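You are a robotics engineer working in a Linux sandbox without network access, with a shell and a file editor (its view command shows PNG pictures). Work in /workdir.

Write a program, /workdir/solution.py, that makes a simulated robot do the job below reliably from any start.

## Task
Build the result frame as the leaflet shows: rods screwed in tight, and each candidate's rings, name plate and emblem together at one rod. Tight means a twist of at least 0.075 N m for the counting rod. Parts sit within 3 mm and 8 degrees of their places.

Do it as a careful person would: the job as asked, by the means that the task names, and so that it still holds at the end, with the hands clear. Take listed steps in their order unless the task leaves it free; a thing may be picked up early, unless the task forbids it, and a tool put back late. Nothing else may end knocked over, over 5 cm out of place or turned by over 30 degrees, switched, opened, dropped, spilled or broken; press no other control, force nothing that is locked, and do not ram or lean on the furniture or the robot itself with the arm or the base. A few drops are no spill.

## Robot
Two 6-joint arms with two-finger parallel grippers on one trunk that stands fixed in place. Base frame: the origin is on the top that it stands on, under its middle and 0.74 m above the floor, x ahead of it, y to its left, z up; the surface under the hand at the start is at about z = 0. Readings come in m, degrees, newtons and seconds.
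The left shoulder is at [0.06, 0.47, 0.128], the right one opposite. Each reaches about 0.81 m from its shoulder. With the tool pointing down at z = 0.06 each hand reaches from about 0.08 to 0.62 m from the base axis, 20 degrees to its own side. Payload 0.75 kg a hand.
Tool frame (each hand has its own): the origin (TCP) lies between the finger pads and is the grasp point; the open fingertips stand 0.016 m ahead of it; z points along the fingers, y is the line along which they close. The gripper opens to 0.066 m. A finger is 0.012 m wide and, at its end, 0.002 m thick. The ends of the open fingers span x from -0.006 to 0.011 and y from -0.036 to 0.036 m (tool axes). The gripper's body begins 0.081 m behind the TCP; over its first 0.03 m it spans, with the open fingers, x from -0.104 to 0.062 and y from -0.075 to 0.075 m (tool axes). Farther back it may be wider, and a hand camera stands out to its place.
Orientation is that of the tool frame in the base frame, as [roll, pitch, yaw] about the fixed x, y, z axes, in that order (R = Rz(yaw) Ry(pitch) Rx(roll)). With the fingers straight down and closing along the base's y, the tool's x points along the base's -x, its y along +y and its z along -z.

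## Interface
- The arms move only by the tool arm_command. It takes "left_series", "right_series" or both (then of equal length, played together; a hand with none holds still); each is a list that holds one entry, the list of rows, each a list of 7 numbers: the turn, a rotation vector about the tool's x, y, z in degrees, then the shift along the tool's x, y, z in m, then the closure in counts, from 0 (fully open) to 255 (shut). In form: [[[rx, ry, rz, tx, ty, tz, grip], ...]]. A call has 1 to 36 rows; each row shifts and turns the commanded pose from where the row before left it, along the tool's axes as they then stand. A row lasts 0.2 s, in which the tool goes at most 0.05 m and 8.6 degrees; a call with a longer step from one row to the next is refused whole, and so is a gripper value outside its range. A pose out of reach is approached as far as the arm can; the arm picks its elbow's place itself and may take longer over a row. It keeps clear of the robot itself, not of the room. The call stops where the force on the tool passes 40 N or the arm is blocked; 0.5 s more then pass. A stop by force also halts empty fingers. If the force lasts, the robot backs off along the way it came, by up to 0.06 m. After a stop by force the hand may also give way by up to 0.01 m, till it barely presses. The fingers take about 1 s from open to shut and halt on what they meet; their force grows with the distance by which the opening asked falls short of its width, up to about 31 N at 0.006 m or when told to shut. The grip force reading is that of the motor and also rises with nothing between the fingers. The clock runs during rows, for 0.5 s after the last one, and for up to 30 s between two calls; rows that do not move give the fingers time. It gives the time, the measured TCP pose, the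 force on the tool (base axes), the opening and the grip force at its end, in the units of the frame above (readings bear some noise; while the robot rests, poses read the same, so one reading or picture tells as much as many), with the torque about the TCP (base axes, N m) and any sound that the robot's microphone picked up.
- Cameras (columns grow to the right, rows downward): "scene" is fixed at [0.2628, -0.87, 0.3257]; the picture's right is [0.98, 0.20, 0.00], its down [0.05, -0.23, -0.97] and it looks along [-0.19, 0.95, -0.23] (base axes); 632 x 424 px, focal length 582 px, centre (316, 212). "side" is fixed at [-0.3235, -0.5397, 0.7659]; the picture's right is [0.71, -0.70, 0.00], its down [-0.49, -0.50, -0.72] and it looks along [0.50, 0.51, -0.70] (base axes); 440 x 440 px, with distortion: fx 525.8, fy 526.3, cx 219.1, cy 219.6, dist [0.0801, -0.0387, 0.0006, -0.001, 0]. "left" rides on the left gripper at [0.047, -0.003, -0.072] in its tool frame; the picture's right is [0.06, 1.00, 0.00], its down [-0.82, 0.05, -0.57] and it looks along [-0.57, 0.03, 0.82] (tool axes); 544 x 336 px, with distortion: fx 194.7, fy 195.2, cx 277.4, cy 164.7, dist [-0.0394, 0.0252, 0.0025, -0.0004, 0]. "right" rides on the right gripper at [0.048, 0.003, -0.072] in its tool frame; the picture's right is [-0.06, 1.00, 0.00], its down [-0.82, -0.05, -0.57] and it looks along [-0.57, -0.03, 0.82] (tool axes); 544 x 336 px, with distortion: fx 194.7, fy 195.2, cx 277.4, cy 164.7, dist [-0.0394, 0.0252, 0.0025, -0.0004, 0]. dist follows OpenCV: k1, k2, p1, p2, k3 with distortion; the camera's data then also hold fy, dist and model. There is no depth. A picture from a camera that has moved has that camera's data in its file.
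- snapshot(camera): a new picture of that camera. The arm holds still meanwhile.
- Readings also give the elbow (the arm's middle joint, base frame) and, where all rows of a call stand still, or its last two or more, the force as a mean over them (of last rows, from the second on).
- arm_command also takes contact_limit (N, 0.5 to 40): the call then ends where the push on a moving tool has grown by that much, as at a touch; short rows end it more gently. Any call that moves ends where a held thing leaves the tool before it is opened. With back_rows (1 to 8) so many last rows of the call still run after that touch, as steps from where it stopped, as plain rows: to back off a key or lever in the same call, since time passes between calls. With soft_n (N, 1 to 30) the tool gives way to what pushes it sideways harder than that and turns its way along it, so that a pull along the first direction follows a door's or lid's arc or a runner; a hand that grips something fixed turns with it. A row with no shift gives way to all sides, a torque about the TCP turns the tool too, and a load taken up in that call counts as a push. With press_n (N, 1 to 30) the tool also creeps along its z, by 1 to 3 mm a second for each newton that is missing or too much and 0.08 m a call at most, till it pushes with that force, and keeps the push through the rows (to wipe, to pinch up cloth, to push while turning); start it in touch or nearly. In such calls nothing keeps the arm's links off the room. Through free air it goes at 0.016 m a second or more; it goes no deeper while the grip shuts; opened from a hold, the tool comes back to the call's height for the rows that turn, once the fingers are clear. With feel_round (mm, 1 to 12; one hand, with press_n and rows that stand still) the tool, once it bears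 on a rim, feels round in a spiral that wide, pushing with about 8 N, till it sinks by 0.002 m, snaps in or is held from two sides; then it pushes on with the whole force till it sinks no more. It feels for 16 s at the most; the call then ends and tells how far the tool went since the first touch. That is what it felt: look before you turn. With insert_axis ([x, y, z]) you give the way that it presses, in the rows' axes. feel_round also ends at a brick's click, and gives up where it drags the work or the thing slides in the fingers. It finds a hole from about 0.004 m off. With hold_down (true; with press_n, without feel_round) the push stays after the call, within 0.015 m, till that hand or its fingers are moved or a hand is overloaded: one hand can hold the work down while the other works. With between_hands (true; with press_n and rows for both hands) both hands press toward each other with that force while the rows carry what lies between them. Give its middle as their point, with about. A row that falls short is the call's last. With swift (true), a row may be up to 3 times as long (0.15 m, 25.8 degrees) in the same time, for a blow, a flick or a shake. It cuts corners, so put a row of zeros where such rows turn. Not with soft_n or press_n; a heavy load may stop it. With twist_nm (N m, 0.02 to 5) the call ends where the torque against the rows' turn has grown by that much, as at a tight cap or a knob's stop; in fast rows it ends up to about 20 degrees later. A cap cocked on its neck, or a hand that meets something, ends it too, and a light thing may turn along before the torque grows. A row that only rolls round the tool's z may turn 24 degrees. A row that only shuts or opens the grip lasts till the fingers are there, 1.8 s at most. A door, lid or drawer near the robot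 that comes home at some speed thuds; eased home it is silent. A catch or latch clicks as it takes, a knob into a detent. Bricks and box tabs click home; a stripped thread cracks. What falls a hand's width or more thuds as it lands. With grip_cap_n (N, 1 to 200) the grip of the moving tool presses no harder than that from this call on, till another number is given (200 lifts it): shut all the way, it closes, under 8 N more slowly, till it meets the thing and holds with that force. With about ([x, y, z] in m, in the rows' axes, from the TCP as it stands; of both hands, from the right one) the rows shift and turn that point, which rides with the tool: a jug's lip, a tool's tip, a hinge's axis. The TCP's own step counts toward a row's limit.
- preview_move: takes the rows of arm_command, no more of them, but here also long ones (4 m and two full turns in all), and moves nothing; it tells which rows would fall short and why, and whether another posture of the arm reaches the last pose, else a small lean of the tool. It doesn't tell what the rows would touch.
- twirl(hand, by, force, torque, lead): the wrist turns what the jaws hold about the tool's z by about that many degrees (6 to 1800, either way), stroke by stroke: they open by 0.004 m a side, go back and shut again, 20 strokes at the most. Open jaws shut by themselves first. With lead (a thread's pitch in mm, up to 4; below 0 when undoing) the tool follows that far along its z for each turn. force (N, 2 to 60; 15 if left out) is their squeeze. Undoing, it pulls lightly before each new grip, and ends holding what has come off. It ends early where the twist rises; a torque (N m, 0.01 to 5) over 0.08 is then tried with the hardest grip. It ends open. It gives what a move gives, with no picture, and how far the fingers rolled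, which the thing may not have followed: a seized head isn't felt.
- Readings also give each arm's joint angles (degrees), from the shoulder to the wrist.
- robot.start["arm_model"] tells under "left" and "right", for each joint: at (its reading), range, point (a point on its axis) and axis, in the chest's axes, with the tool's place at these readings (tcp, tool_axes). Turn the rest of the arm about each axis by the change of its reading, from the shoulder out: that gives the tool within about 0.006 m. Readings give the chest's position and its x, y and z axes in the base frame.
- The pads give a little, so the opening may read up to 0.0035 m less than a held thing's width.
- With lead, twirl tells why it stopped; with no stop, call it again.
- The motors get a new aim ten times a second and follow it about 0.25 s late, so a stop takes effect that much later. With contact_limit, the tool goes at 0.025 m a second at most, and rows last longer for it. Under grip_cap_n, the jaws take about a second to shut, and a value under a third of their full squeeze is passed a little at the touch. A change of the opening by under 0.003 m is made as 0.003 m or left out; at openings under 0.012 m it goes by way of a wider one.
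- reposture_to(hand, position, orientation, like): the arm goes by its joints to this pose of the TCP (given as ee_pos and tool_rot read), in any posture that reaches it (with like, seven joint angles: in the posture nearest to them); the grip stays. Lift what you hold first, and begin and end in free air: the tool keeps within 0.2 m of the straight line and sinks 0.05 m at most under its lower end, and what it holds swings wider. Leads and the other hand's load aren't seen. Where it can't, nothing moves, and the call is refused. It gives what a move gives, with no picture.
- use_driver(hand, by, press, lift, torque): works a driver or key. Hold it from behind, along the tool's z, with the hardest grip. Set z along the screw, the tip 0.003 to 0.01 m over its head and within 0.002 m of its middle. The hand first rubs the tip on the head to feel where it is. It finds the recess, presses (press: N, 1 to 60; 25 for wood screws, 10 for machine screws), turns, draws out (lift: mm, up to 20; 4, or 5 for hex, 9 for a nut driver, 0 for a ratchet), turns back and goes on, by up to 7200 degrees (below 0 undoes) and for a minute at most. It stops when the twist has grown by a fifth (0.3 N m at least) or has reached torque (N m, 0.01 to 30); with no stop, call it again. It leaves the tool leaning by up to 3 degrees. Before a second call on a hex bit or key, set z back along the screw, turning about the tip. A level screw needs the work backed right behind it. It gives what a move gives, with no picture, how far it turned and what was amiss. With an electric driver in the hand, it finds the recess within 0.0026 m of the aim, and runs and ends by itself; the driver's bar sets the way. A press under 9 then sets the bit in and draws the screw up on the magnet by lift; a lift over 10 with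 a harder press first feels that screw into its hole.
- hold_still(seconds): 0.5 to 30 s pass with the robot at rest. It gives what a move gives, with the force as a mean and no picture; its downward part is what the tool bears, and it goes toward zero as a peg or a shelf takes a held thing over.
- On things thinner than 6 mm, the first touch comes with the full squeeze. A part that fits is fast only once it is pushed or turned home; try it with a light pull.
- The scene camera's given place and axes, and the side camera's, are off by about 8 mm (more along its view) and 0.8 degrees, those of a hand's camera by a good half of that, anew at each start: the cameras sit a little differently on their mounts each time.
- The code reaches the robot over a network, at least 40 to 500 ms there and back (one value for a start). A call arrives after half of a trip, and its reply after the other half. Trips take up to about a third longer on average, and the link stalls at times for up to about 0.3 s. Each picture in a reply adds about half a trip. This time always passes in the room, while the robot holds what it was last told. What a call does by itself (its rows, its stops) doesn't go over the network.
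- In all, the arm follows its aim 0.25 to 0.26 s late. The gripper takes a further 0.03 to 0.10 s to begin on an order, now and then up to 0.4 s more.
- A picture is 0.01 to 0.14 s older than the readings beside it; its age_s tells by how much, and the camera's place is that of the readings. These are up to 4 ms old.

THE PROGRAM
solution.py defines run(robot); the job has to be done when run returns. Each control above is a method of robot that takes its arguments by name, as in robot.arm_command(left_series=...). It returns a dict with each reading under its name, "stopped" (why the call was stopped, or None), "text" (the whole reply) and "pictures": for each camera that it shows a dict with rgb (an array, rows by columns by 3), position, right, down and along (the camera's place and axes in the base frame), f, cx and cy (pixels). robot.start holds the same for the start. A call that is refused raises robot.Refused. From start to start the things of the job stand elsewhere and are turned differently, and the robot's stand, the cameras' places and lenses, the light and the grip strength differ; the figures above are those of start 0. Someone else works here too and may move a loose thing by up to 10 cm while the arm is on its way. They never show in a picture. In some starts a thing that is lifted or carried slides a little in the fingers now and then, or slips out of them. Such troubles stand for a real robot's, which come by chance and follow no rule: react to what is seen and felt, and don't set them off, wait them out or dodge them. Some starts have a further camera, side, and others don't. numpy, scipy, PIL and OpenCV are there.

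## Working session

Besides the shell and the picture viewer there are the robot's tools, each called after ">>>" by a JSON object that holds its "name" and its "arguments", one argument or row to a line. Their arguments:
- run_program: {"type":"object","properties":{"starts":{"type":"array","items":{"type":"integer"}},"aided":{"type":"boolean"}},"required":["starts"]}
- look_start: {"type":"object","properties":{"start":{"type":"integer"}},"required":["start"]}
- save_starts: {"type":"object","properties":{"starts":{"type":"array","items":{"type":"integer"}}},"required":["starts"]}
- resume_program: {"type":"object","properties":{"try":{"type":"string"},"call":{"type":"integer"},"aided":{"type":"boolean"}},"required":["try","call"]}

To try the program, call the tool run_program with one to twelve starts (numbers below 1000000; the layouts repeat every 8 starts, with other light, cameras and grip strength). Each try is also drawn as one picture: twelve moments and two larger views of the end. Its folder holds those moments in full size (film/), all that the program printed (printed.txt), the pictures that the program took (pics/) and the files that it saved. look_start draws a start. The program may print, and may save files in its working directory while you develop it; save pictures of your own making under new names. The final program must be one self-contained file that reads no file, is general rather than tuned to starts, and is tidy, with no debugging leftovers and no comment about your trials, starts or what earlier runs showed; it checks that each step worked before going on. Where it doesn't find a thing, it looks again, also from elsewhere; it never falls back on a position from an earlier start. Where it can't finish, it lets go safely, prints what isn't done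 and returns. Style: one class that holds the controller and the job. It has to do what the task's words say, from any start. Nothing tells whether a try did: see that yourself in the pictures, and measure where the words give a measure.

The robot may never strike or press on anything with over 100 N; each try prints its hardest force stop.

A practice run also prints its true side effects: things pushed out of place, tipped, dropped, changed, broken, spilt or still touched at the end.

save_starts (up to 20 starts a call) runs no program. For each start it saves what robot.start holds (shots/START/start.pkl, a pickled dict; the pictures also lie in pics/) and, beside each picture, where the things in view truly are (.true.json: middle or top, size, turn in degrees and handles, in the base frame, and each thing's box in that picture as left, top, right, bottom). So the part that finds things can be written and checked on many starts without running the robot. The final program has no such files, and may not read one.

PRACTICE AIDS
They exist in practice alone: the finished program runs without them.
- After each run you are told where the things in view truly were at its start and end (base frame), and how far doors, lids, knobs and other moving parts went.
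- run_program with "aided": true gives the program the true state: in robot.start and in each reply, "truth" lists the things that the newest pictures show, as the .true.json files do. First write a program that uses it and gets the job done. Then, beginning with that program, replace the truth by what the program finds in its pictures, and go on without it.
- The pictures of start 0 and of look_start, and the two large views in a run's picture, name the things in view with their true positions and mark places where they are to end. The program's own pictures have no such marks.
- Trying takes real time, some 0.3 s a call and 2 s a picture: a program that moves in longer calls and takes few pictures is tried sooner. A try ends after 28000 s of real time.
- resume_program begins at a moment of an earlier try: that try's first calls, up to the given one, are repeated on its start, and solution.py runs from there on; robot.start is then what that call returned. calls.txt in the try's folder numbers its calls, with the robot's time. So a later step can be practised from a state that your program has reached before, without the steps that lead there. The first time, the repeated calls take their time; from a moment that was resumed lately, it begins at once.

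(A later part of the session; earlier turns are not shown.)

>>> {"name": "run_program", "arguments": {
  "starts": [0,1,2,3,4,5,6,7,8,9,10,11]
}}

```text
start 0: the program ran to its end; ended at 68 s after 53 calls; force stops 0; side effects: none; picture: runs/006_start0/film.png
truly, at the start (base frame, m): frame base middle [0.18, 0.013, 0.019], turned -89.0 degrees; vote ring middle [0.306, 0.227, 0.008], turned -76.0 degrees; vote ring middle [0.306, 0.299, 0.008], turned -100.0 degrees; vote ring middle [0.26, 0.369, 0.008], turned -105.0 degrees; vote ring middle [0.313, 0.455, 0.008], turned -73.0 degrees; vote ring middle [0.061, 0.147, 0.008], turned -91.0 degrees; name plate middle [-0.007, -0.097, 0.015], turned -74.0 degrees; star emblem middle [0.154, -0.224, 0.032], turned -78.0 degrees; vote ring middle [0.187, 0.228, 0.008], turned -57.0 degrees; vote ring middle [0.173, 0.385, 0.008], turned -88.0 degrees; vote ring middle [0.019, 0.228, 0.008], turned -87.0 degrees; name plate middle [0.025, -0.231, 0.015], turned -56.0 degrees; tree emblem middle [0.087, -0.261, 0.031], turned -91.0 degrees; vote ring middle [0.026, 0.294, 0.008], turned -114.0 degrees; vote ring middle [0.108, 0.31, 0.008], turned -80.0 degrees; name plate middle [0.094, -0.331, 0.015], turned -73.0 degrees
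truly, at the end (base frame, m): frame base middle [0.18, 0.013, 0.019], turned -89.0 degrees; vote ring middle [0.306, 0.227, 0.008], turned -76.0 degrees; vote ring middle [0.306, 0.299, 0.008], turned -100.0 degrees; vote ring middle [0.26, 0.369, 0.008], turned -105.0 degrees; vote ring middle [0.313, 0.455, 0.008], turned -73.0 degrees; vote ring middle [0.061, 0.147, 0.008], turned -91.0 degrees; name plate middle [-0.007, -0.097, 0.015], turned -74.0 degrees; star emblem middle [0.154, -0.224, 0.032], turned -78.0 degrees; vote ring middle [0.187, 0.228, 0.008], turned -57.0 degrees; vote ring middle [0.173, 0.385, 0.008], turned -88.0 degrees; vote ring middle [0.019, 0.228, 0.008], turned -87.0 degrees; name plate middle [0.025, -0.231, 0.015], turned -56.0 degrees; tree emblem middle [0.087, -0.261, 0.031], turned -91.0 degrees; vote ring middle [0.026, 0.294, 0.008], turned -114.0 degrees; vote ring middle [0.108, 0.31, 0.008], turned -80.0 degrees; name plate middle [0.094, -0.331, 0.015], turned -73.0 degrees
survey 39.74461913108826 42.7
all 56.90818738937378 68.3

start 1: the program ran to its end; ended at 66 s after 53 calls; force stops 0; side effects: none; picture: runs/006_start1/film.png
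truly, at the start (base frame, m): frame base middle [0.188, 0.006, 0.019], turned -92.0 degrees; vote ring middle [0.296, 0.204, 0.008], turned -92.0 degrees; vote ring middle [0.284, 0.27, 0.008], turned -74.0 degrees; vote ring middle [0.284, 0.378, 0.008], turned -72.0 degrees; vote ring middle [0.361, 0.425, 0.008], turned -123.0 degrees; vote ring middle [0.213, 0.198, 0.008], turned -102.0 degrees; name plate middle [0.086, -0.166, 0.015], turned -86.0 degrees; star emblem middle [0.182, -0.208, 0.032], turned -78.0 degrees; vote ring middle [0.173, 0.293, 0.008], turned -83.0 degrees; vote ring middle [0.211, 0.386, 0.008], turned -104.0 degrees; vote ring middle [0.077, 0.155, 0.008], turned -89.0 degrees; name plate middle [-0.018, -0.236, 0.015], turned -66.0 degrees; tree emblem middle [0.059, -0.264, 0.031], turned -77.0 degrees; vote ring middle [0.097, 0.231, 0.008], turned -71.0 degrees; vote ring middle [0.01, 0.3, 0.008], turned -123.0 degrees; name plate middle [-0.035, -0.312, 0.015], turned -89.0 degrees
truly, at the end (base frame, m): frame base middle [0.188, 0.006, 0.019], turned -92.0 degrees; vote ring middle [0.296, 0.204, 0.008], turned -92.0 degrees; vote ring middle [0.284, 0.27, 0.008], turned -74.0 degrees; vote ring middle [0.284, 0.378, 0.008], turned -72.0 degrees; vote ring middle [0.361, 0.425, 0.008], turned -123.0 degrees; vote ring middle [0.213, 0.198, 0.008], turned -102.0 degrees; name plate middle [0.086, -0.166, 0.015], turned -86.0 degrees; star emblem middle [0.182, -0.208, 0.032], turned -78.0 degrees; vote ring middle [0.173, 0.293, 0.008], turned -83.0 degrees; vote ring middle [0.211, 0.386, 0.008], turned -104.0 degrees; vote ring middle [0.077, 0.155, 0.008], turned -89.0 degrees; name plate middle [-0.018, -0.236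, 0.015], turned -66.0 degrees; tree emblem middle [0.059, -0.264, 0.031], turned -77.0 degrees; vote ring middle [0.097, 0.231, 0.008], turned -71.0 degrees; vote ring middle [0.01, 0.3, 0.008], turned -123.0 degrees; name plate middle [-0.035, -0.312, 0.015], turned -89.0 degrees
survey 38.816380977630615 41.1
all 55.25040531158447 66.0

start 2: the program ran to its end; ended at 73 s after 53 calls; force stops 0; side effects: none; picture: runs/006_start2/film.png
truly, at the start (base frame, m): frame base middle [0.128, 0.036, 0.019], turned -95.0 degrees; vote ring middle [0.275, 0.158, 0.008], turned -98.0 degrees; vote ring middle [0.256, 0.268, 0.008], turned -101.0 degrees; vote ring middle [0.261, 0.377, 0.008], turned -76.0 degrees; vote ring middle [0.223, 0.486, 0.008], turned -125.0 degrees; vote ring middle [0.182, 0.236, 0.008], turned -86.0 degrees; name plate middle [0.112, -0.159, 0.015], turned -113.0 degrees; star emblem middle [0.169, -0.166, 0.032], turned -100.0 degrees; vote ring middle [0.19, 0.3, 0.008], turned -86.0 degrees; vote ring middle [0.181, 0.373, 0.008], turned -78.0 degrees; vote ring middle [0.11, 0.227, 0.008], turned -85.0 degrees; name plate middle [-0.012, -0.176, 0.015], turned -95.0 degrees; tree emblem middle [0.162, -0.27, 0.031], turned -88.0 degrees; vote ring middle [0.083, 0.303, 0.008], turned -84.0 degrees; vote ring middle [0.014, 0.252, 0.008], turned -104.0 degrees; name plate middle [0.006, -0.339, 0.015], turned -51.0 degrees
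truly, at the end (base frame, m): frame base middle [0.128, 0.036, 0.019], turned -95.0 degrees; vote ring middle [0.275, 0.158, 0.008], turned -98.0 degrees; vote ring middle [0.256, 0.268, 0.008], turned -101.0 degrees; vote ring middle [0.261, 0.377, 0.008], turned -76.0 degrees; vote ring middle [0.223, 0.486, 0.008], turned -125.0 degrees; vote ring middle [0.182, 0.236, 0.008], turned -86.0 degrees; name plate middle [0.112, -0.159, 0.015], turned -113.0 degrees; star emblem middle [0.169, -0.166, 0.032], turned -100.0 degrees; vote ring middle [0.19, 0.3, 0.008], turned -86.0 degrees; vote ring middle [0.181, 0.373, 0.008], turned -78.0 degrees; vote ring middle [0.11, 0.227, 0.008], turned -85.0 degrees; name plate middle [-0.012, -0.176, 0.015], turned -95.0 degrees; tree emblem middle [0.162, -0.27, 0.031], turned -88.0 degrees; vote ring middle [0.083, 0.303, 0.008], turned -84.0 degrees; vote ring middle [0.014, 0.252, 0.008], turned -104.0 degrees; name plate middle [0.006, -0.339, 0.015], turned -51.0 degrees
survey 45.244793176651 44.8
all 63.719942569732666 72.5

start 3: the program ran to its end; ended at 68 s after 53 calls; force stops 0; side effects: none; picture: runs/006_start3/film.png
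truly, at the start (base frame, m): frame base middle [0.151, 0.031, 0.019], turned -83.0 degrees; vote ring middle [0.273, 0.214, 0.008], turned -107.0 degrees; vote ring middle [0.303, 0.297, 0.008], turned -77.0 degrees; vote ring middle [0.319, 0.367, 0.008], turned -86.0 degrees; vote ring middle [0.259, 0.473, 0.008], turned -100.0 degrees; vote ring middle [0.176, 0.217, 0.008], turned -80.0 degrees; name plate middle [0.04, -0.189, 0.015], turned -126.0 degrees; star emblem middle [0.106, -0.205, 0.032], turned -103.0 degrees; vote ring middle [0.225, 0.295, 0.008], turned -118.0 degrees; vote ring middle [0.217, 0.386, 0.008], turned -78.0 degrees; vote ring middle [0.03, 0.092, 0.008], turned -55.0 degrees; name plate middle [0.051, -0.282, 0.015], turned -53.0 degrees; tree emblem middle [0.16, -0.25, 0.031], turned -121.0 degrees; vote ring middle [-0.005, 0.171, 0.008], turned -87.0 degrees; vote ring middle [-0.001, 0.28, 0.008], turned -113.0 degrees; name plate middle [-0.011, -0.261, 0.015], turned -86.0 degrees
truly, at the end (base frame, m): frame base middle [0.151, 0.031, 0.019], turned -83.0 degrees; vote ring middle [0.273, 0.214, 0.008], turned -107.0 degrees; vote ring middle [0.303, 0.297, 0.008], turned -77.0 degrees; vote ring middle [0.319, 0.367, 0.008], turned -86.0 degrees; vote ring middle [0.259, 0.473, 0.008], turned -100.0 degrees; vote ring middle [0.176, 0.217, 0.008], turned -80.0 degrees; name plate middle [0.04, -0.189, 0.015], turned -126.0 degrees; star emblem middle [0.106, -0.205, 0.032], turned -103.0 degrees; vote ring middle [0.225, 0.295, 0.008], turned -118.0 degrees; vote ring middle [0.217, 0.386, 0.008], turned -78.0 degrees; vote ring middle [0.03, 0.092, 0.008], turned -55.0 degrees; name plate middle [0.051, -0.282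, 0.015], turned -53.0 degrees; tree emblem middle [0.16, -0.25, 0.031], turned -121.0 degrees; vote ring middle [-0.005, 0.171, 0.008], turned -87.0 degrees; vote ring middle [-0.001, 0.28, 0.008], turned -113.0 degrees; name plate middle [-0.011, -0.261, 0.015], turned -86.0 degrees
survey 40.76790499687195 42.1
all 60.16337990760803 67.5

start 4: the program ran to its end; ended at 72 s after 53 calls; force stops 0; side effects: none; picture: runs/006_start4/film.png
truly, at the start (base frame, m): frame base middle [0.143, 0.022, 0.019], turned -99.0 degrees; vote ring middle [0.25, 0.21, 0.008], turned -91.0 degrees; vote ring middle [0.254, 0.307, 0.008], turned -91.0 degrees; vote ring middle [0.254, 0.371, 0.008], turned -74.0 degrees; vote ring middle [0.35, 0.463, 0.008], turned -102.0 degrees; vote ring middle [0.178, 0.225, 0.008], turned -85.0 degrees; name plate middle [-0.002, -0.121, 0.015], turned -120.0 degrees; star emblem middle [0.21, -0.164, 0.032], turned -91.0 degrees; vote ring middle [0.188, 0.304, 0.008], turned -96.0 degrees; vote ring middle [0.18, 0.368, 0.008], turned -107.0 degrees; vote ring middle [-0.008, 0.165, 0.008], turned -74.0 degrees; name plate middle [0.045, -0.283, 0.015], turned -99.0 degrees; tree emblem middle [0.183, -0.267, 0.031], turned -101.0 degrees; vote ring middle [0.11, 0.21, 0.008], turned -81.0 degrees; vote ring middle [0.02, 0.314, 0.008], turned -115.0 degrees; name plate middle [-0.012, -0.322, 0.015], turned -96.0 degrees
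truly, at the end (base frame, m): frame base middle [0.143, 0.022, 0.019], turned -99.0 degrees; vote ring middle [0.25, 0.21, 0.008], turned -91.0 degrees; vote ring middle [0.254, 0.307, 0.008], turned -91.0 degrees; vote ring middle [0.254, 0.371, 0.008], turned -74.0 degrees; vote ring middle [0.35, 0.463, 0.008], turned -102.0 degrees; vote ring middle [0.178, 0.225, 0.008], turned -85.0 degrees; name plate middle [-0.002, -0.121, 0.015], turned -120.0 degrees; star emblem middle [0.21, -0.164, 0.032], turned -91.0 degrees; vote ring middle [0.188, 0.304, 0.008], turned -96.0 degrees; vote ring middle [0.18, 0.368, 0.008], turned -107.0 degrees; vote ring middle [-0.008, 0.165, 0.008], turned -74.0 degrees; name plate middle [0.045, -0.283, 0.015], turned -99.0 degrees; tree emblem middle [0.183, -0.267, 0.031], turned -101.0 degrees; vote ring middle [0.11, 0.21, 0.008], turned -81.0 degrees; vote ring middle [0.02, 0.314, 0.008], turned -115.0 degrees; name plate middle [-0.012, -0.322, 0.015], turned -96.0 degrees
survey 44.2891640663147 44.5
all 61.82642579078674 71.4

start 5: the program ran to its end; ended at 75 s after 53 calls; force stops 0; side effects: none; picture: runs/006_start5/film.png
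truly, at the start (base frame, m): frame base middle [0.147, 0.033, 0.019], turned -86.0 degrees; vote ring middle [0.332, 0.116, 0.008], turned -90.0 degrees; vote ring middle [0.281, 0.287, 0.008], turned -60.0 degrees; vote ring middle [0.312, 0.37, 0.008], turned -75.0 degrees; vote ring middle [0.202, 0.491, 0.008], turned -122.0 degrees; vote ring middle [0.18, 0.231, 0.008], turned -73.0 degrees; name plate middle [-0.008, -0.113, 0.015], turned -65.0 degrees; star emblem middle [0.179, -0.221, 0.032], turned -76.0 degrees; vote ring middle [0.185, 0.296, 0.008], turned -90.0 degrees; vote ring middle [0.171, 0.392, 0.008], turned -100.0 degrees; vote ring middle [0.048, 0.242, 0.008], turned -104.0 degrees; name plate middle [0.015, -0.218, 0.015], turned -120.0 degrees; tree emblem middle [0.119, -0.237, 0.031], turned -75.0 degrees; vote ring middle [0.114, 0.31, 0.008], turned -84.0 degrees; vote ring middle [0.001, 0.332, 0.008], turned -60.0 degrees; name plate middle [0.113, -0.325, 0.015], turned -120.0 degrees
truly, at the end (base frame, m): frame base middle [0.147, 0.033, 0.019], turned -86.0 degrees; vote ring middle [0.332, 0.116, 0.008], turned -90.0 degrees; vote ring middle [0.281, 0.287, 0.008], turned -60.0 degrees; vote ring middle [0.312, 0.37, 0.008], turned -75.0 degrees; vote ring middle [0.202, 0.491, 0.008], turned -122.0 degrees; vote ring middle [0.18, 0.231, 0.008], turned -73.0 degrees; name plate middle [-0.008, -0.113, 0.015], turned -65.0 degrees; star emblem middle [0.179, -0.221, 0.032], turned -76.0 degrees; vote ring middle [0.185, 0.296, 0.008], turned -90.0 degrees; vote ring middle [0.171, 0.392, 0.008], turned -100.0 degrees; vote ring middle [0.048, 0.242, 0.008], turned -104.0 degrees; name plate middle [0.015, -0.218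, 0.015], turned -120.0 degrees; tree emblem middle [0.119, -0.237, 0.031], turned -75.0 degrees; vote ring middle [0.114, 0.31, 0.008], turned -84.0 degrees; vote ring middle [0.001, 0.332, 0.008], turned -60.0 degrees; name plate middle [0.113, -0.325, 0.015], turned -120.0 degrees
survey 42.03937029838562 46.1
all 60.28663992881775 74.6

start 6: the program ran to its end; ended at 70 s after 53 calls; force stops 0; side effects: none; picture: runs/006_start6/film.png
truly, at the start (base frame, m): frame base middle [0.149, 0.046, 0.019], turned -90.0 degrees; vote ring middle [0.267, 0.205, 0.008], turned -91.0 degrees; vote ring middle [0.27, 0.277, 0.008], turned -64.0 degrees; vote ring middle [0.348, 0.369, 0.008], turned -122.0 degrees; vote ring middle [0.251, 0.48, 0.008], turned -118.0 degrees; vote ring middle [0.185, 0.226, 0.008], turned -91.0 degrees; name plate middle [0.01, -0.095, 0.015], turned -94.0 degrees; star emblem middle [0.187, -0.183, 0.032], turned -99.0 degrees; vote ring middle [0.176, 0.305, 0.008], turned -99.0 degrees; vote ring middle [0.226, 0.396, 0.008], turned -82.0 degrees; vote ring middle [0.037, 0.172, 0.008], turned -79.0 degrees; name plate middle [0.079, -0.153, 0.015], turned -127.0 degrees; tree emblem middle [0.035, -0.256, 0.031], turned -97.0 degrees; vote ring middle [-0.001, 0.289, 0.008], turned -76.0 degrees; vote ring middle [0.078, 0.24, 0.008], turned -112.0 degrees; name plate middle [0.195, -0.412, 0.015], turned -93.0 degrees
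truly, at the end (base frame, m): frame base middle [0.149, 0.046, 0.019], turned -90.0 degrees; vote ring middle [0.267, 0.205, 0.008], turned -91.0 degrees; vote ring middle [0.27, 0.277, 0.008], turned -64.0 degrees; vote ring middle [0.348, 0.369, 0.008], turned -122.0 degrees; vote ring middle [0.251, 0.48, 0.008], turned -118.0 degrees; vote ring middle [0.185, 0.226, 0.008], turned -91.0 degrees; name plate middle [0.01, -0.095, 0.015], turned -94.0 degrees; star emblem middle [0.187, -0.183, 0.032], turned -99.0 degrees; vote ring middle [0.176, 0.305, 0.008], turned -99.0 degrees; vote ring middle [0.226, 0.396, 0.008], turned -82.0 degrees; vote ring middle [0.037, 0.172, 0.008], turned -79.0 degrees; name plate middle [0.079, -0.153, 0.015], turned -127.0 degrees; tree emblem middle [0.035, -0.256, 0.031], turned -97.0 degrees; vote ring middle [-0.001, 0.289, 0.008], turned -76.0 degrees; vote ring middle [0.078, 0.24, 0.008], turned -112.0 degrees; name plate middle [0.195, -0.412, 0.015], turned -93.0 degrees
survey 43.39931917190552 43.6
all 62.73469543457031 69.6

start 7: the program ran to its end; ended at 70 s after 53 calls; force stops 0; side effects: none; picture: runs/006_start7/film.png
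truly, at the start (base frame, m): frame base middle [0.135, -0.01, 0.019], turned -82.0 degrees; vote ring middle [0.338, 0.166, 0.008], turned -96.0 degrees; vote ring middle [0.33, 0.26, 0.008], turned -102.0 degrees; vote ring middle [0.274, 0.33, 0.008], turned -75.0 degrees; vote ring middle [0.21, 0.423, 0.008], turned -130.0 degrees; vote ring middle [0.264, 0.188, 0.008], turned -76.0 degrees; name plate middle [0.002, -0.134, 0.015], turned -101.0 degrees; star emblem middle [0.159, -0.232, 0.032], turned -66.0 degrees; vote ring middle [0.241, 0.257, 0.008], turned -100.0 degrees; vote ring middle [0.206, 0.339, 0.008], turned -100.0 degrees; vote ring middle [-0.013, 0.113, 0.008], turned -111.0 degrees; name plate middle [0.096, -0.271, 0.015], turned -123.0 degrees; tree emblem middle [0.182, -0.357, 0.031], turned -129.0 degrees; vote ring middle [0.177, 0.215, 0.008], turned -96.0 degrees; vote ring middle [0.088, 0.2, 0.008], turned -76.0 degrees; name plate middle [-0.005, -0.278, 0.015], turned -128.0 degrees
truly, at the end (base frame, m): frame base middle [0.135, -0.01, 0.019], turned -82.0 degrees; vote ring middle [0.338, 0.166, 0.008], turned -96.0 degrees; vote ring middle [0.33, 0.26, 0.008], turned -102.0 degrees; vote ring middle [0.274, 0.33, 0.008], turned -75.0 degrees; vote ring middle [0.21, 0.423, 0.008], turned -130.0 degrees; vote ring middle [0.264, 0.188, 0.008], turned -76.0 degrees; name plate middle [0.002, -0.134, 0.015], turned -101.0 degrees; star emblem middle [0.159, -0.232, 0.032], turned -66.0 degrees; vote ring middle [0.241, 0.257, 0.008], turned -100.0 degrees; vote ring middle [0.206, 0.339, 0.008], turned -100.0 degrees; vote ring middle [-0.013, 0.113, 0.008], turned -111.0 degrees; name plate middle [0.096, -0.271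, 0.015], turned -123.0 degrees; tree emblem middle [0.182, -0.357, 0.031], turned -129.0 degrees; vote ring middle [0.177, 0.215, 0.008], turned -96.0 degrees; vote ring middle [0.088, 0.2, 0.008], turned -76.0 degrees; name plate middle [-0.005, -0.278, 0.015], turned -128.0 degrees
survey 41.605042934417725 43.8
all 60.79827260971069 70.2

start 8: the program ran to its end; ended at 81 s after 53 calls; force stops 0; side effects: none; picture: runs/006_start8/film.png
truly, at the start (base frame, m): frame base middle [0.18, 0.013, 0.019], turned -89.0 degrees; vote ring middle [0.306, 0.227, 0.008], turned -76.0 degrees; vote ring middle [0.306, 0.299, 0.008], turned -100.0 degrees; vote ring middle [0.26, 0.369, 0.008], turned -105.0 degrees; vote ring middle [0.313, 0.455, 0.008], turned -73.0 degrees; vote ring middle [0.061, 0.147, 0.008], turned -91.0 degrees; name plate middle [-0.007, -0.097, 0.015], turned -74.0 degrees; star emblem middle [0.154, -0.224, 0.032], turned -78.0 degrees; vote ring middle [0.187, 0.228, 0.008], turned -57.0 degrees; vote ring middle [0.173, 0.385, 0.008], turned -88.0 degrees; vote ring middle [0.019, 0.228, 0.008], turned -87.0 degrees; name plate middle [0.025, -0.231, 0.015], turned -56.0 degrees; tree emblem middle [0.087, -0.261, 0.031], turned -91.0 degrees; vote ring middle [0.026, 0.294, 0.008], turned -114.0 degrees; vote ring middle [0.108, 0.31, 0.008], turned -80.0 degrees; name plate middle [0.094, -0.331, 0.015], turned -73.0 degrees
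truly, at the end (base frame, m): frame base middle [0.18, 0.013, 0.019], turned -89.0 degrees; vote ring middle [0.306, 0.227, 0.008], turned -76.0 degrees; vote ring middle [0.306, 0.299, 0.008], turned -100.0 degrees; vote ring middle [0.26, 0.369, 0.008], turned -105.0 degrees; vote ring middle [0.313, 0.455, 0.008], turned -73.0 degrees; vote ring middle [0.061, 0.147, 0.008], turned -91.0 degrees; name plate middle [-0.007, -0.097, 0.015], turned -74.0 degrees; star emblem middle [0.154, -0.224, 0.032], turned -78.0 degrees; vote ring middle [0.187, 0.228, 0.008], turned -57.0 degrees; vote ring middle [0.173, 0.385, 0.008], turned -88.0 degrees; vote ring middle [0.019, 0.228, 0.008], turned -87.0 degrees; name plate middle [0.025, -0.231, 0.015], turned -56.0 degrees; tree emblem middle [0.087, -0.261, 0.031], turned -91.0 degrees; vote ring middle [0.026, 0.294, 0.008], turned -114.0 degrees; vote ring middle [0.108, 0.31, 0.008], turned -80.0 degrees; name plate middle [0.094, -0.331, 0.015], turned -73.0 degrees
survey 43.575438022613525 49.4
all 63.53324103355408 80.5

start 9: the program ran to its end; ended at 63 s after 53 calls; force stops 0; side effects: none; picture: runs/006_start9/film.png
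truly, at the start (base frame, m): frame base middle [0.188, 0.006, 0.019], turned -92.0 degrees; vote ring middle [0.296, 0.204, 0.008], turned -92.0 degrees; vote ring middle [0.284, 0.27, 0.008], turned -74.0 degrees; vote ring middle [0.284, 0.378, 0.008], turned -72.0 degrees; vote ring middle [0.361, 0.425, 0.008], turned -123.0 degrees; vote ring middle [0.213, 0.198, 0.008], turned -102.0 degrees; name plate middle [0.086, -0.166, 0.015], turned -86.0 degrees; star emblem middle [0.182, -0.208, 0.032], turned -78.0 degrees; vote ring middle [0.173, 0.293, 0.008], turned -83.0 degrees; vote ring middle [0.211, 0.386, 0.008], turned -104.0 degrees; vote ring middle [0.077, 0.155, 0.008], turned -89.0 degrees; name plate middle [-0.018, -0.236, 0.015], turned -66.0 degrees; tree emblem middle [0.059, -0.264, 0.031], turned -77.0 degrees; vote ring middle [0.097, 0.231, 0.008], turned -71.0 degrees; vote ring middle [0.01, 0.3, 0.008], turned -123.0 degrees; name plate middle [-0.035, -0.312, 0.015], turned -89.0 degrees
truly, at the end (base frame, m): frame base middle [0.188, 0.006, 0.019], turned -92.0 degrees; vote ring middle [0.296, 0.204, 0.008], turned -92.0 degrees; vote ring middle [0.284, 0.27, 0.008], turned -74.0 degrees; vote ring middle [0.284, 0.378, 0.008], turned -72.0 degrees; vote ring middle [0.361, 0.425, 0.008], turned -123.0 degrees; vote ring middle [0.213, 0.198, 0.008], turned -102.0 degrees; name plate middle [0.086, -0.166, 0.015], turned -86.0 degrees; star emblem middle [0.182, -0.208, 0.032], turned -78.0 degrees; vote ring middle [0.173, 0.293, 0.008], turned -83.0 degrees; vote ring middle [0.211, 0.386, 0.008], turned -104.0 degrees; vote ring middle [0.077, 0.155, 0.008], turned -89.0 degrees; name plate middle [-0.018, -0.236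, 0.015], turned -66.0 degrees; tree emblem middle [0.059, -0.264, 0.031], turned -77.0 degrees; vote ring middle [0.097, 0.231, 0.008], turned -71.0 degrees; vote ring middle [0.01, 0.3, 0.008], turned -123.0 degrees; name plate middle [-0.035, -0.312, 0.015], turned -89.0 degrees
survey 39.974199056625366 39.5
all 56.21263241767883 62.9

start 10: the program ran to its end; ended at 81 s after 53 calls; force stops 0; side effects: none; picture: runs/006_start10/film.png
truly, at the start (base frame, m): frame base middle [0.128, 0.036, 0.019], turned -95.0 degrees; vote ring middle [0.275, 0.158, 0.008], turned -98.0 degrees; vote ring middle [0.256, 0.268, 0.008], turned -101.0 degrees; vote ring middle [0.261, 0.377, 0.008], turned -76.0 degrees; vote ring middle [0.223, 0.486, 0.008], turned -125.0 degrees; vote ring middle [0.182, 0.236, 0.008], turned -86.0 degrees; name plate middle [0.112, -0.159, 0.015], turned -113.0 degrees; star emblem middle [0.169, -0.166, 0.032], turned -100.0 degrees; vote ring middle [0.19, 0.3, 0.008], turned -86.0 degrees; vote ring middle [0.181, 0.373, 0.008], turned -78.0 degrees; vote ring middle [0.11, 0.227, 0.008], turned -85.0 degrees; name plate middle [-0.012, -0.176, 0.015], turned -95.0 degrees; tree emblem middle [0.162, -0.27, 0.031], turned -88.0 degrees; vote ring middle [0.083, 0.303, 0.008], turned -84.0 degrees; vote ring middle [0.014, 0.252, 0.008], turned -104.0 degrees; name plate middle [0.006, -0.339, 0.015], turned -51.0 degrees
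truly, at the end (base frame, m): frame base middle [0.128, 0.036, 0.019], turned -95.0 degrees; vote ring middle [0.275, 0.158, 0.008], turned -98.0 degrees; vote ring middle [0.256, 0.268, 0.008], turned -101.0 degrees; vote ring middle [0.261, 0.377, 0.008], turned -76.0 degrees; vote ring middle [0.223, 0.486, 0.008], turned -125.0 degrees; vote ring middle [0.182, 0.236, 0.008], turned -86.0 degrees; name plate middle [0.112, -0.159, 0.015], turned -113.0 degrees; star emblem middle [0.169, -0.166, 0.032], turned -100.0 degrees; vote ring middle [0.19, 0.3, 0.008], turned -86.0 degrees; vote ring middle [0.181, 0.373, 0.008], turned -78.0 degrees; vote ring middle [0.11, 0.227, 0.008], turned -85.0 degrees; name plate middle [-0.012, -0.176, 0.015], turned -95.0 degrees; tree emblem middle [0.162, -0.27, 0.031], turned -88.0 degrees; vote ring middle [0.083, 0.303, 0.008], turned -84.0 degrees; vote ring middle [0.014, 0.252, 0.008], turned -104.0 degrees; name plate middle [0.006, -0.339, 0.015], turned -51.0 degrees
survey 47.102433919906616 49.6
all 67.29903149604797 80.5

start 11: the program ran to its end; ended at 72 s after 53 calls; force stops 0; side effects: none; picture: runs/006_start11/film.png
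truly, at the start (base frame, m): frame base middle [0.151, 0.031, 0.019], turned -83.0 degrees; vote ring middle [0.273, 0.214, 0.008], turned -107.0 degrees; vote ring middle [0.303, 0.297, 0.008], turned -77.0 degrees; vote ring middle [0.319, 0.367, 0.008], turned -86.0 degrees; vote ring middle [0.259, 0.473, 0.008], turned -100.0 degrees; vote ring middle [0.176, 0.217, 0.008], turned -80.0 degrees; name plate middle [0.04, -0.189, 0.015], turned -126.0 degrees; star emblem middle [0.106, -0.205, 0.032], turned -103.0 degrees; vote ring middle [0.225, 0.295, 0.008], turned -118.0 degrees; vote ring middle [0.217, 0.386, 0.008], turned -78.0 degrees; vote ring middle [0.03, 0.092, 0.008], turned -55.0 degrees; name plate middle [0.051, -0.282, 0.015], turned -53.0 degrees; tree emblem middle [0.16, -0.25, 0.031], turned -121.0 degrees; vote ring middle [-0.005, 0.171, 0.008], turned -87.0 degrees; vote ring middle [-0.001, 0.28, 0.008], turned -113.0 degrees; name plate middle [-0.011, -0.261, 0.015], turned -86.0 degrees
truly, at the end (base frame, m): frame base middle [0.151, 0.031, 0.019], turned -83.0 degrees; vote ring middle [0.273, 0.214, 0.008], turned -107.0 degrees; vote ring middle [0.303, 0.297, 0.008], turned -77.0 degrees; vote ring middle [0.319, 0.367, 0.008], turned -86.0 degrees; vote ring middle [0.259, 0.473, 0.008], turned -100.0 degrees; vote ring middle [0.176, 0.217, 0.008], turned -80.0 degrees; name plate middle [0.04, -0.189, 0.015], turned -126.0 degrees; star emblem middle [0.106, -0.205, 0.032], turned -103.0 degrees; vote ring middle [0.225, 0.295, 0.008], turned -118.0 degrees; vote ring middle [0.217, 0.386, 0.008], turned -78.0 degrees; vote ring middle [0.03, 0.092, 0.008], turned -55.0 degrees; name plate middle [0.051, -0.282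, 0.015], turned -53.0 degrees; tree emblem middle [0.16, -0.25, 0.031], turned -121.0 degrees; vote ring middle [-0.005, 0.171, 0.008], turned -87.0 degrees; vote ring middle [-0.001, 0.28, 0.008], turned -113.0 degrees; name plate middle [-0.011, -0.261, 0.015], turned -86.0 degrees
survey 43.42207717895508 44.8
all 63.98004674911499 72.2
```

```bash
cd /workdir && ls -la && cat tools.py && cat xlib.py && cat vis0.py
```

```text
total 100
drwxr-xr-x  8 agent agent 4096 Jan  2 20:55 .
drwxr-xr-x 22 root  root  4096 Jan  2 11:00 ..
drwx------  3 agent agent 4096 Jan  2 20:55 .config
-rw-r--r--  1 agent agent 7316 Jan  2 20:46 ba.py
-rw-r--r--  1 agent agent 1603 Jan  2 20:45 ba1.py
-rw-r--r--  1 agent agent 2173 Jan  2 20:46 ba2.py
-rw-r--r--  1 agent agent 1775 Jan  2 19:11 e1.py
-rw-r--r--  1 agent agent 1168 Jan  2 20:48 e2.py
-rw-r--r--  1 agent agent 1273 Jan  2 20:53 e3.py
-rw-r--r--  1 agent agent  383 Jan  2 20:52 fin1.py
-rw-r--r--  1 agent agent 1212 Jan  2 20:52 fin2.py
-rw-r--r--  1 agent agent 1131 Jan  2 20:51 fr1.py
-rw-r--r--  1 agent agent 2240 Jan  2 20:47 kin1.py
drwxr-xr-x  2 agent agent 4096 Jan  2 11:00 pics
drwxr-xr-x 19 agent agent 4096 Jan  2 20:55 runs
drwxr-xr-x 18 agent agent 4096 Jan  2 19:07 shots
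-rw-r--r--  1 agent agent 4299 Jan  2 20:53 solution.py
drwxr-xr-x  3 agent agent 4096 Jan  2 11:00 start0
drwxr-xr-x  2 agent agent 4096 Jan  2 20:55 tmp
-rw-r--r--  1 agent agent  998 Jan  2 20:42 tools.py
-rw-r--r--  1 agent agent 1219 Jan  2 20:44 vis0.py
-rw-r--r--  1 agent agent 3026 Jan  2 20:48 xlib.py
import pickle,cv2,numpy as np,json
def load(s): return pickle.load(open(f'/workdir/shots/{s}/start.pkl','rb'))
def save(name,rgb,k=1):
    im=cv2.resize(rgb,None,fx=k,fy=k,interpolation=cv2.INTER_CUBIC) if k!=1 else rgb
    cv2.imwrite('/workdir/tmp/'+name+'.png',im[:,:,::-1])
def loadlog(run,name='log.pkl'):
    import glob
    return pickle.load(open(glob.glob(f'/workdir/runs/{run:03d}_*/{name}')[0],'rb'))
def sheet(name,ims,cols=3,k=1,labels=None):
    ims=[cv2.resize(i,None,fx=k,fy=k,interpolation=cv2.INTER_CUBIC if k>1 else cv2.INTER_AREA) if k!=1 else i.copy() for i in ims]
    H=max(i.shape[0] for i in ims);W=max(i.shape[1] for i in ims)
    ims=[np.pad(i,((0,H-i.shape[0]),(0,W-i.shape[1]),(0,0))) for i in ims]
    if labels is not None:
        for i,l in zip(ims,labels): cv2.putText(i,str(l),(3,H-6),0,0.55,(255,255,0),1,cv2.LINE_AA)
    while len(ims)%cols: ims.append(np.zeros_like(ims[0]))
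    save(name,np.vstack([np.hstack(ims[i:i+cols]) for i in range(0,len(ims),cols)]))
import numpy as np, pickle, cv2
from scipy.spatial.transform import Rotation as Rot
def rv(v): return Rot.from_rotvec(v).as_matrix()
def Rz(d): return rv([0,0,np.radians(d)])
def Ry(d): return rv([0,np.radians(d),0])
def Rx(d): return rv([np.radians(d),0,0])
DOWN=np.diag([-1.,1,-1])
def tool(az,tilt=0,roll=0):
    """camera looks towards azimuth az; tilt>0 leans the fingers that way"""
    return Rz(az)@Ry(-tilt)@Rx(roll)@DOWN
def pose(r,h): return np.array(r[h+'_ee_pos']), Rot.from_euler('xyz',r[h+'_tool_rot'],degrees=True).as_matrix()
def mkrows(p0,R0,p1,R1,g,step=0.035,ang=7.5):
    w=Rot.from_matrix(R0.T@R1).as_rotvec()
    n=max(1,int(np.ceil(max(np.linalg.norm(p1-p0)/step,np.degrees(np.linalg.norm(w))/ang))))
    out=[];R=R0
    for i in range(n):
        out.append([*np.degrees(w/n),*(R.T@(p1-p0)/n),g]); R=R@rv(w/n)
    return [[float(v) for v in r] for r in out]
class X:
    def __init__(s,robot):
        s.robot=robot; s.r=robot.start; s.cmd={h:pose(s.r,h) for h in('left','right')}; s.g={h:(0 if s.r[h+'_width']>0.06 else 255) for h in s.cmd}; s.log=[]
    def go(s,h,p=None,R=None,g=None,step=0.035,wait=0,**kw):
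        p0,R0=s.cmd[h]; p=p0 if p is None else np.array(p,float); R=R0 if R is None else R
        if g is not None: s.g[h]=g
        rows=mkrows(p0,R0,p,R,s.g[h],step)+[[0,0,0,0,0,0,s.g[h]]]*wait
        for i in range(0,len(rows),36):
            s.r=s.robot.arm_command(**{h+'_series':[rows[i:i+36]]},**kw)
        s.cmd[h]=(p,R)
        if s.r['stopped']: print('STOP',s.r['stopped']); s.cmd[h]=pose(s.r,h)
        return s.r
    def show(s,tag,h):
        r=s.r; print(tag,r['time'],r[h+'_ee_pos'],r[h+'_tool_rot'],'F',r[h+'_wrist_force'],'M',r[h+'_moment'],r[h+'_width'],r[h+'_grasp_force'],r[h+'_joint angles'])
    def snap(s,cam,tag=''):
        x=s.robot.snapshot(camera=cam)
        s.log.append(dict(tag=tag,cam=cam,pic=x['pictures'][cam],r={k:v for k,v in s.r.items() if k not in('pictures','text')},cmd=dict(s.cmd),truth=x.get('truth')))
    def dump(s,name='log.pkl'):
        pickle.dump(dict(log=s.log,start=s.robot.start),open(name,'wb'))
def T(R=None,p=None):
    M=np.eye(4)
    if R is not None: M[:3,:3]=R
    if p is not None: M[:3,3]=p
    return M
inv=np.linalg.inv
def lg(M): return np.r_[M[:3,3],Rot.from_matrix(M[:3,:3]).as_rotvec()]
def fk(h,q):
    s=1 if h=='right' else -1
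    M=T(Rz(s*q[0]),[.06,-s*.47,.128])@T(Ry(q[1]))@T(Ry(q[2]-90),[.06,0,.3])@T(Rx(s*q[3]),[.3,0,0])@T(Ry(q[4]))@T(Rx(s*q[5]),[.1997,0,0])
    return M@T(np.array([[0,0,1],[0,1,0],[-1,0,0.]]))
def ik(h,M,q):
    q=np.array(q,float)
    for _ in range(8):
        F=fk(h,q);J=np.array([lg(inv(F)@fk(h,q+1e-3*e))/1e-3 for e in np.eye(6)]).T
        q+=np.clip(np.linalg.solve(J,lg(inv(F)@M)),-20,20)
    return q
def qread(r,h): return ik(h,T(*pose(r,h)[::-1]),np.array(r[h+'_joint angles'])[[0,1,3,4,5,6]])
def qrows(h,qs,g):
    out=[]
    for a,b in zip(qs[:-1],qs[1:]):
        e=lg(inv(fk(h,a))@fk(h,b)); out.append([float(v) for v in (*np.degrees(e[3:]),*e[:3],g)])
    return out
import numpy as np, cv2
from scipy.spatial.transform import Rotation as Rot
from scipy.optimize import least_squares
from xlib import rv,Rz,Ry,Rx,DOWN,pose
def T(R=None,p=None):
    M=np.eye(4)
    if R is not None: M[:3,:3]=R
    if p is not None: M[:3,3]=p
    return M
def ap(M,P): return P@M[:3,:3].T+M[:3,3]
def ex(x): return T(rv(x[3:6]),x[:3])
def lg(M): return np.r_[M[:3,3],Rot.from_matrix(M[:3,:3]).as_rotvec()]
inv=np.linalg.inv
def camT(p):
    u,_,vt=np.linalg.svd(np.c_[p['right'],p['down'],p['along']]); return T(u@vt,p['position'])
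def proj(p,P):
    z=np.maximum(P[...,2],1e-3); x=P[...,0]/z;y=P[...,1]/z
    k1,k2,p1,p2,k3=p.get('dist',np.zeros(5)); r=x*x+y*y; rr=np.minimum(r,4); g=1+k1*rr+k2*rr*rr
    return np.stack([p['f']*(x*g+2*p1*x*y+p2*(r+2*x*x))+p['cx']-.5,p.get('fy',p['f'])*(y*g+p1*(r+2*y*y)+2*p2*x*y)+p['cy']-.5],-1)
def rays(p,uv):
    K=np.array([[p['f'],0,p['cx']-.5],[0,p.get('fy',p['f']),p['cy']-.5],[0,0,1]])
    q=cv2.undistortPointsIter(np.array(uv,float).reshape(-1,1,2),K,np.array(p.get('dist',np.zeros(5)),float),None,None,(3,40,1e-9)).reshape(-1,2)
    return np.c_[q,np.ones(len(q))]
def onplane(p,C,uv,z):
    d=rays(p,uv)@C[:3,:3].T; return C[:3,3]+d*((z-C[2,3])/d[:,2:3])
```

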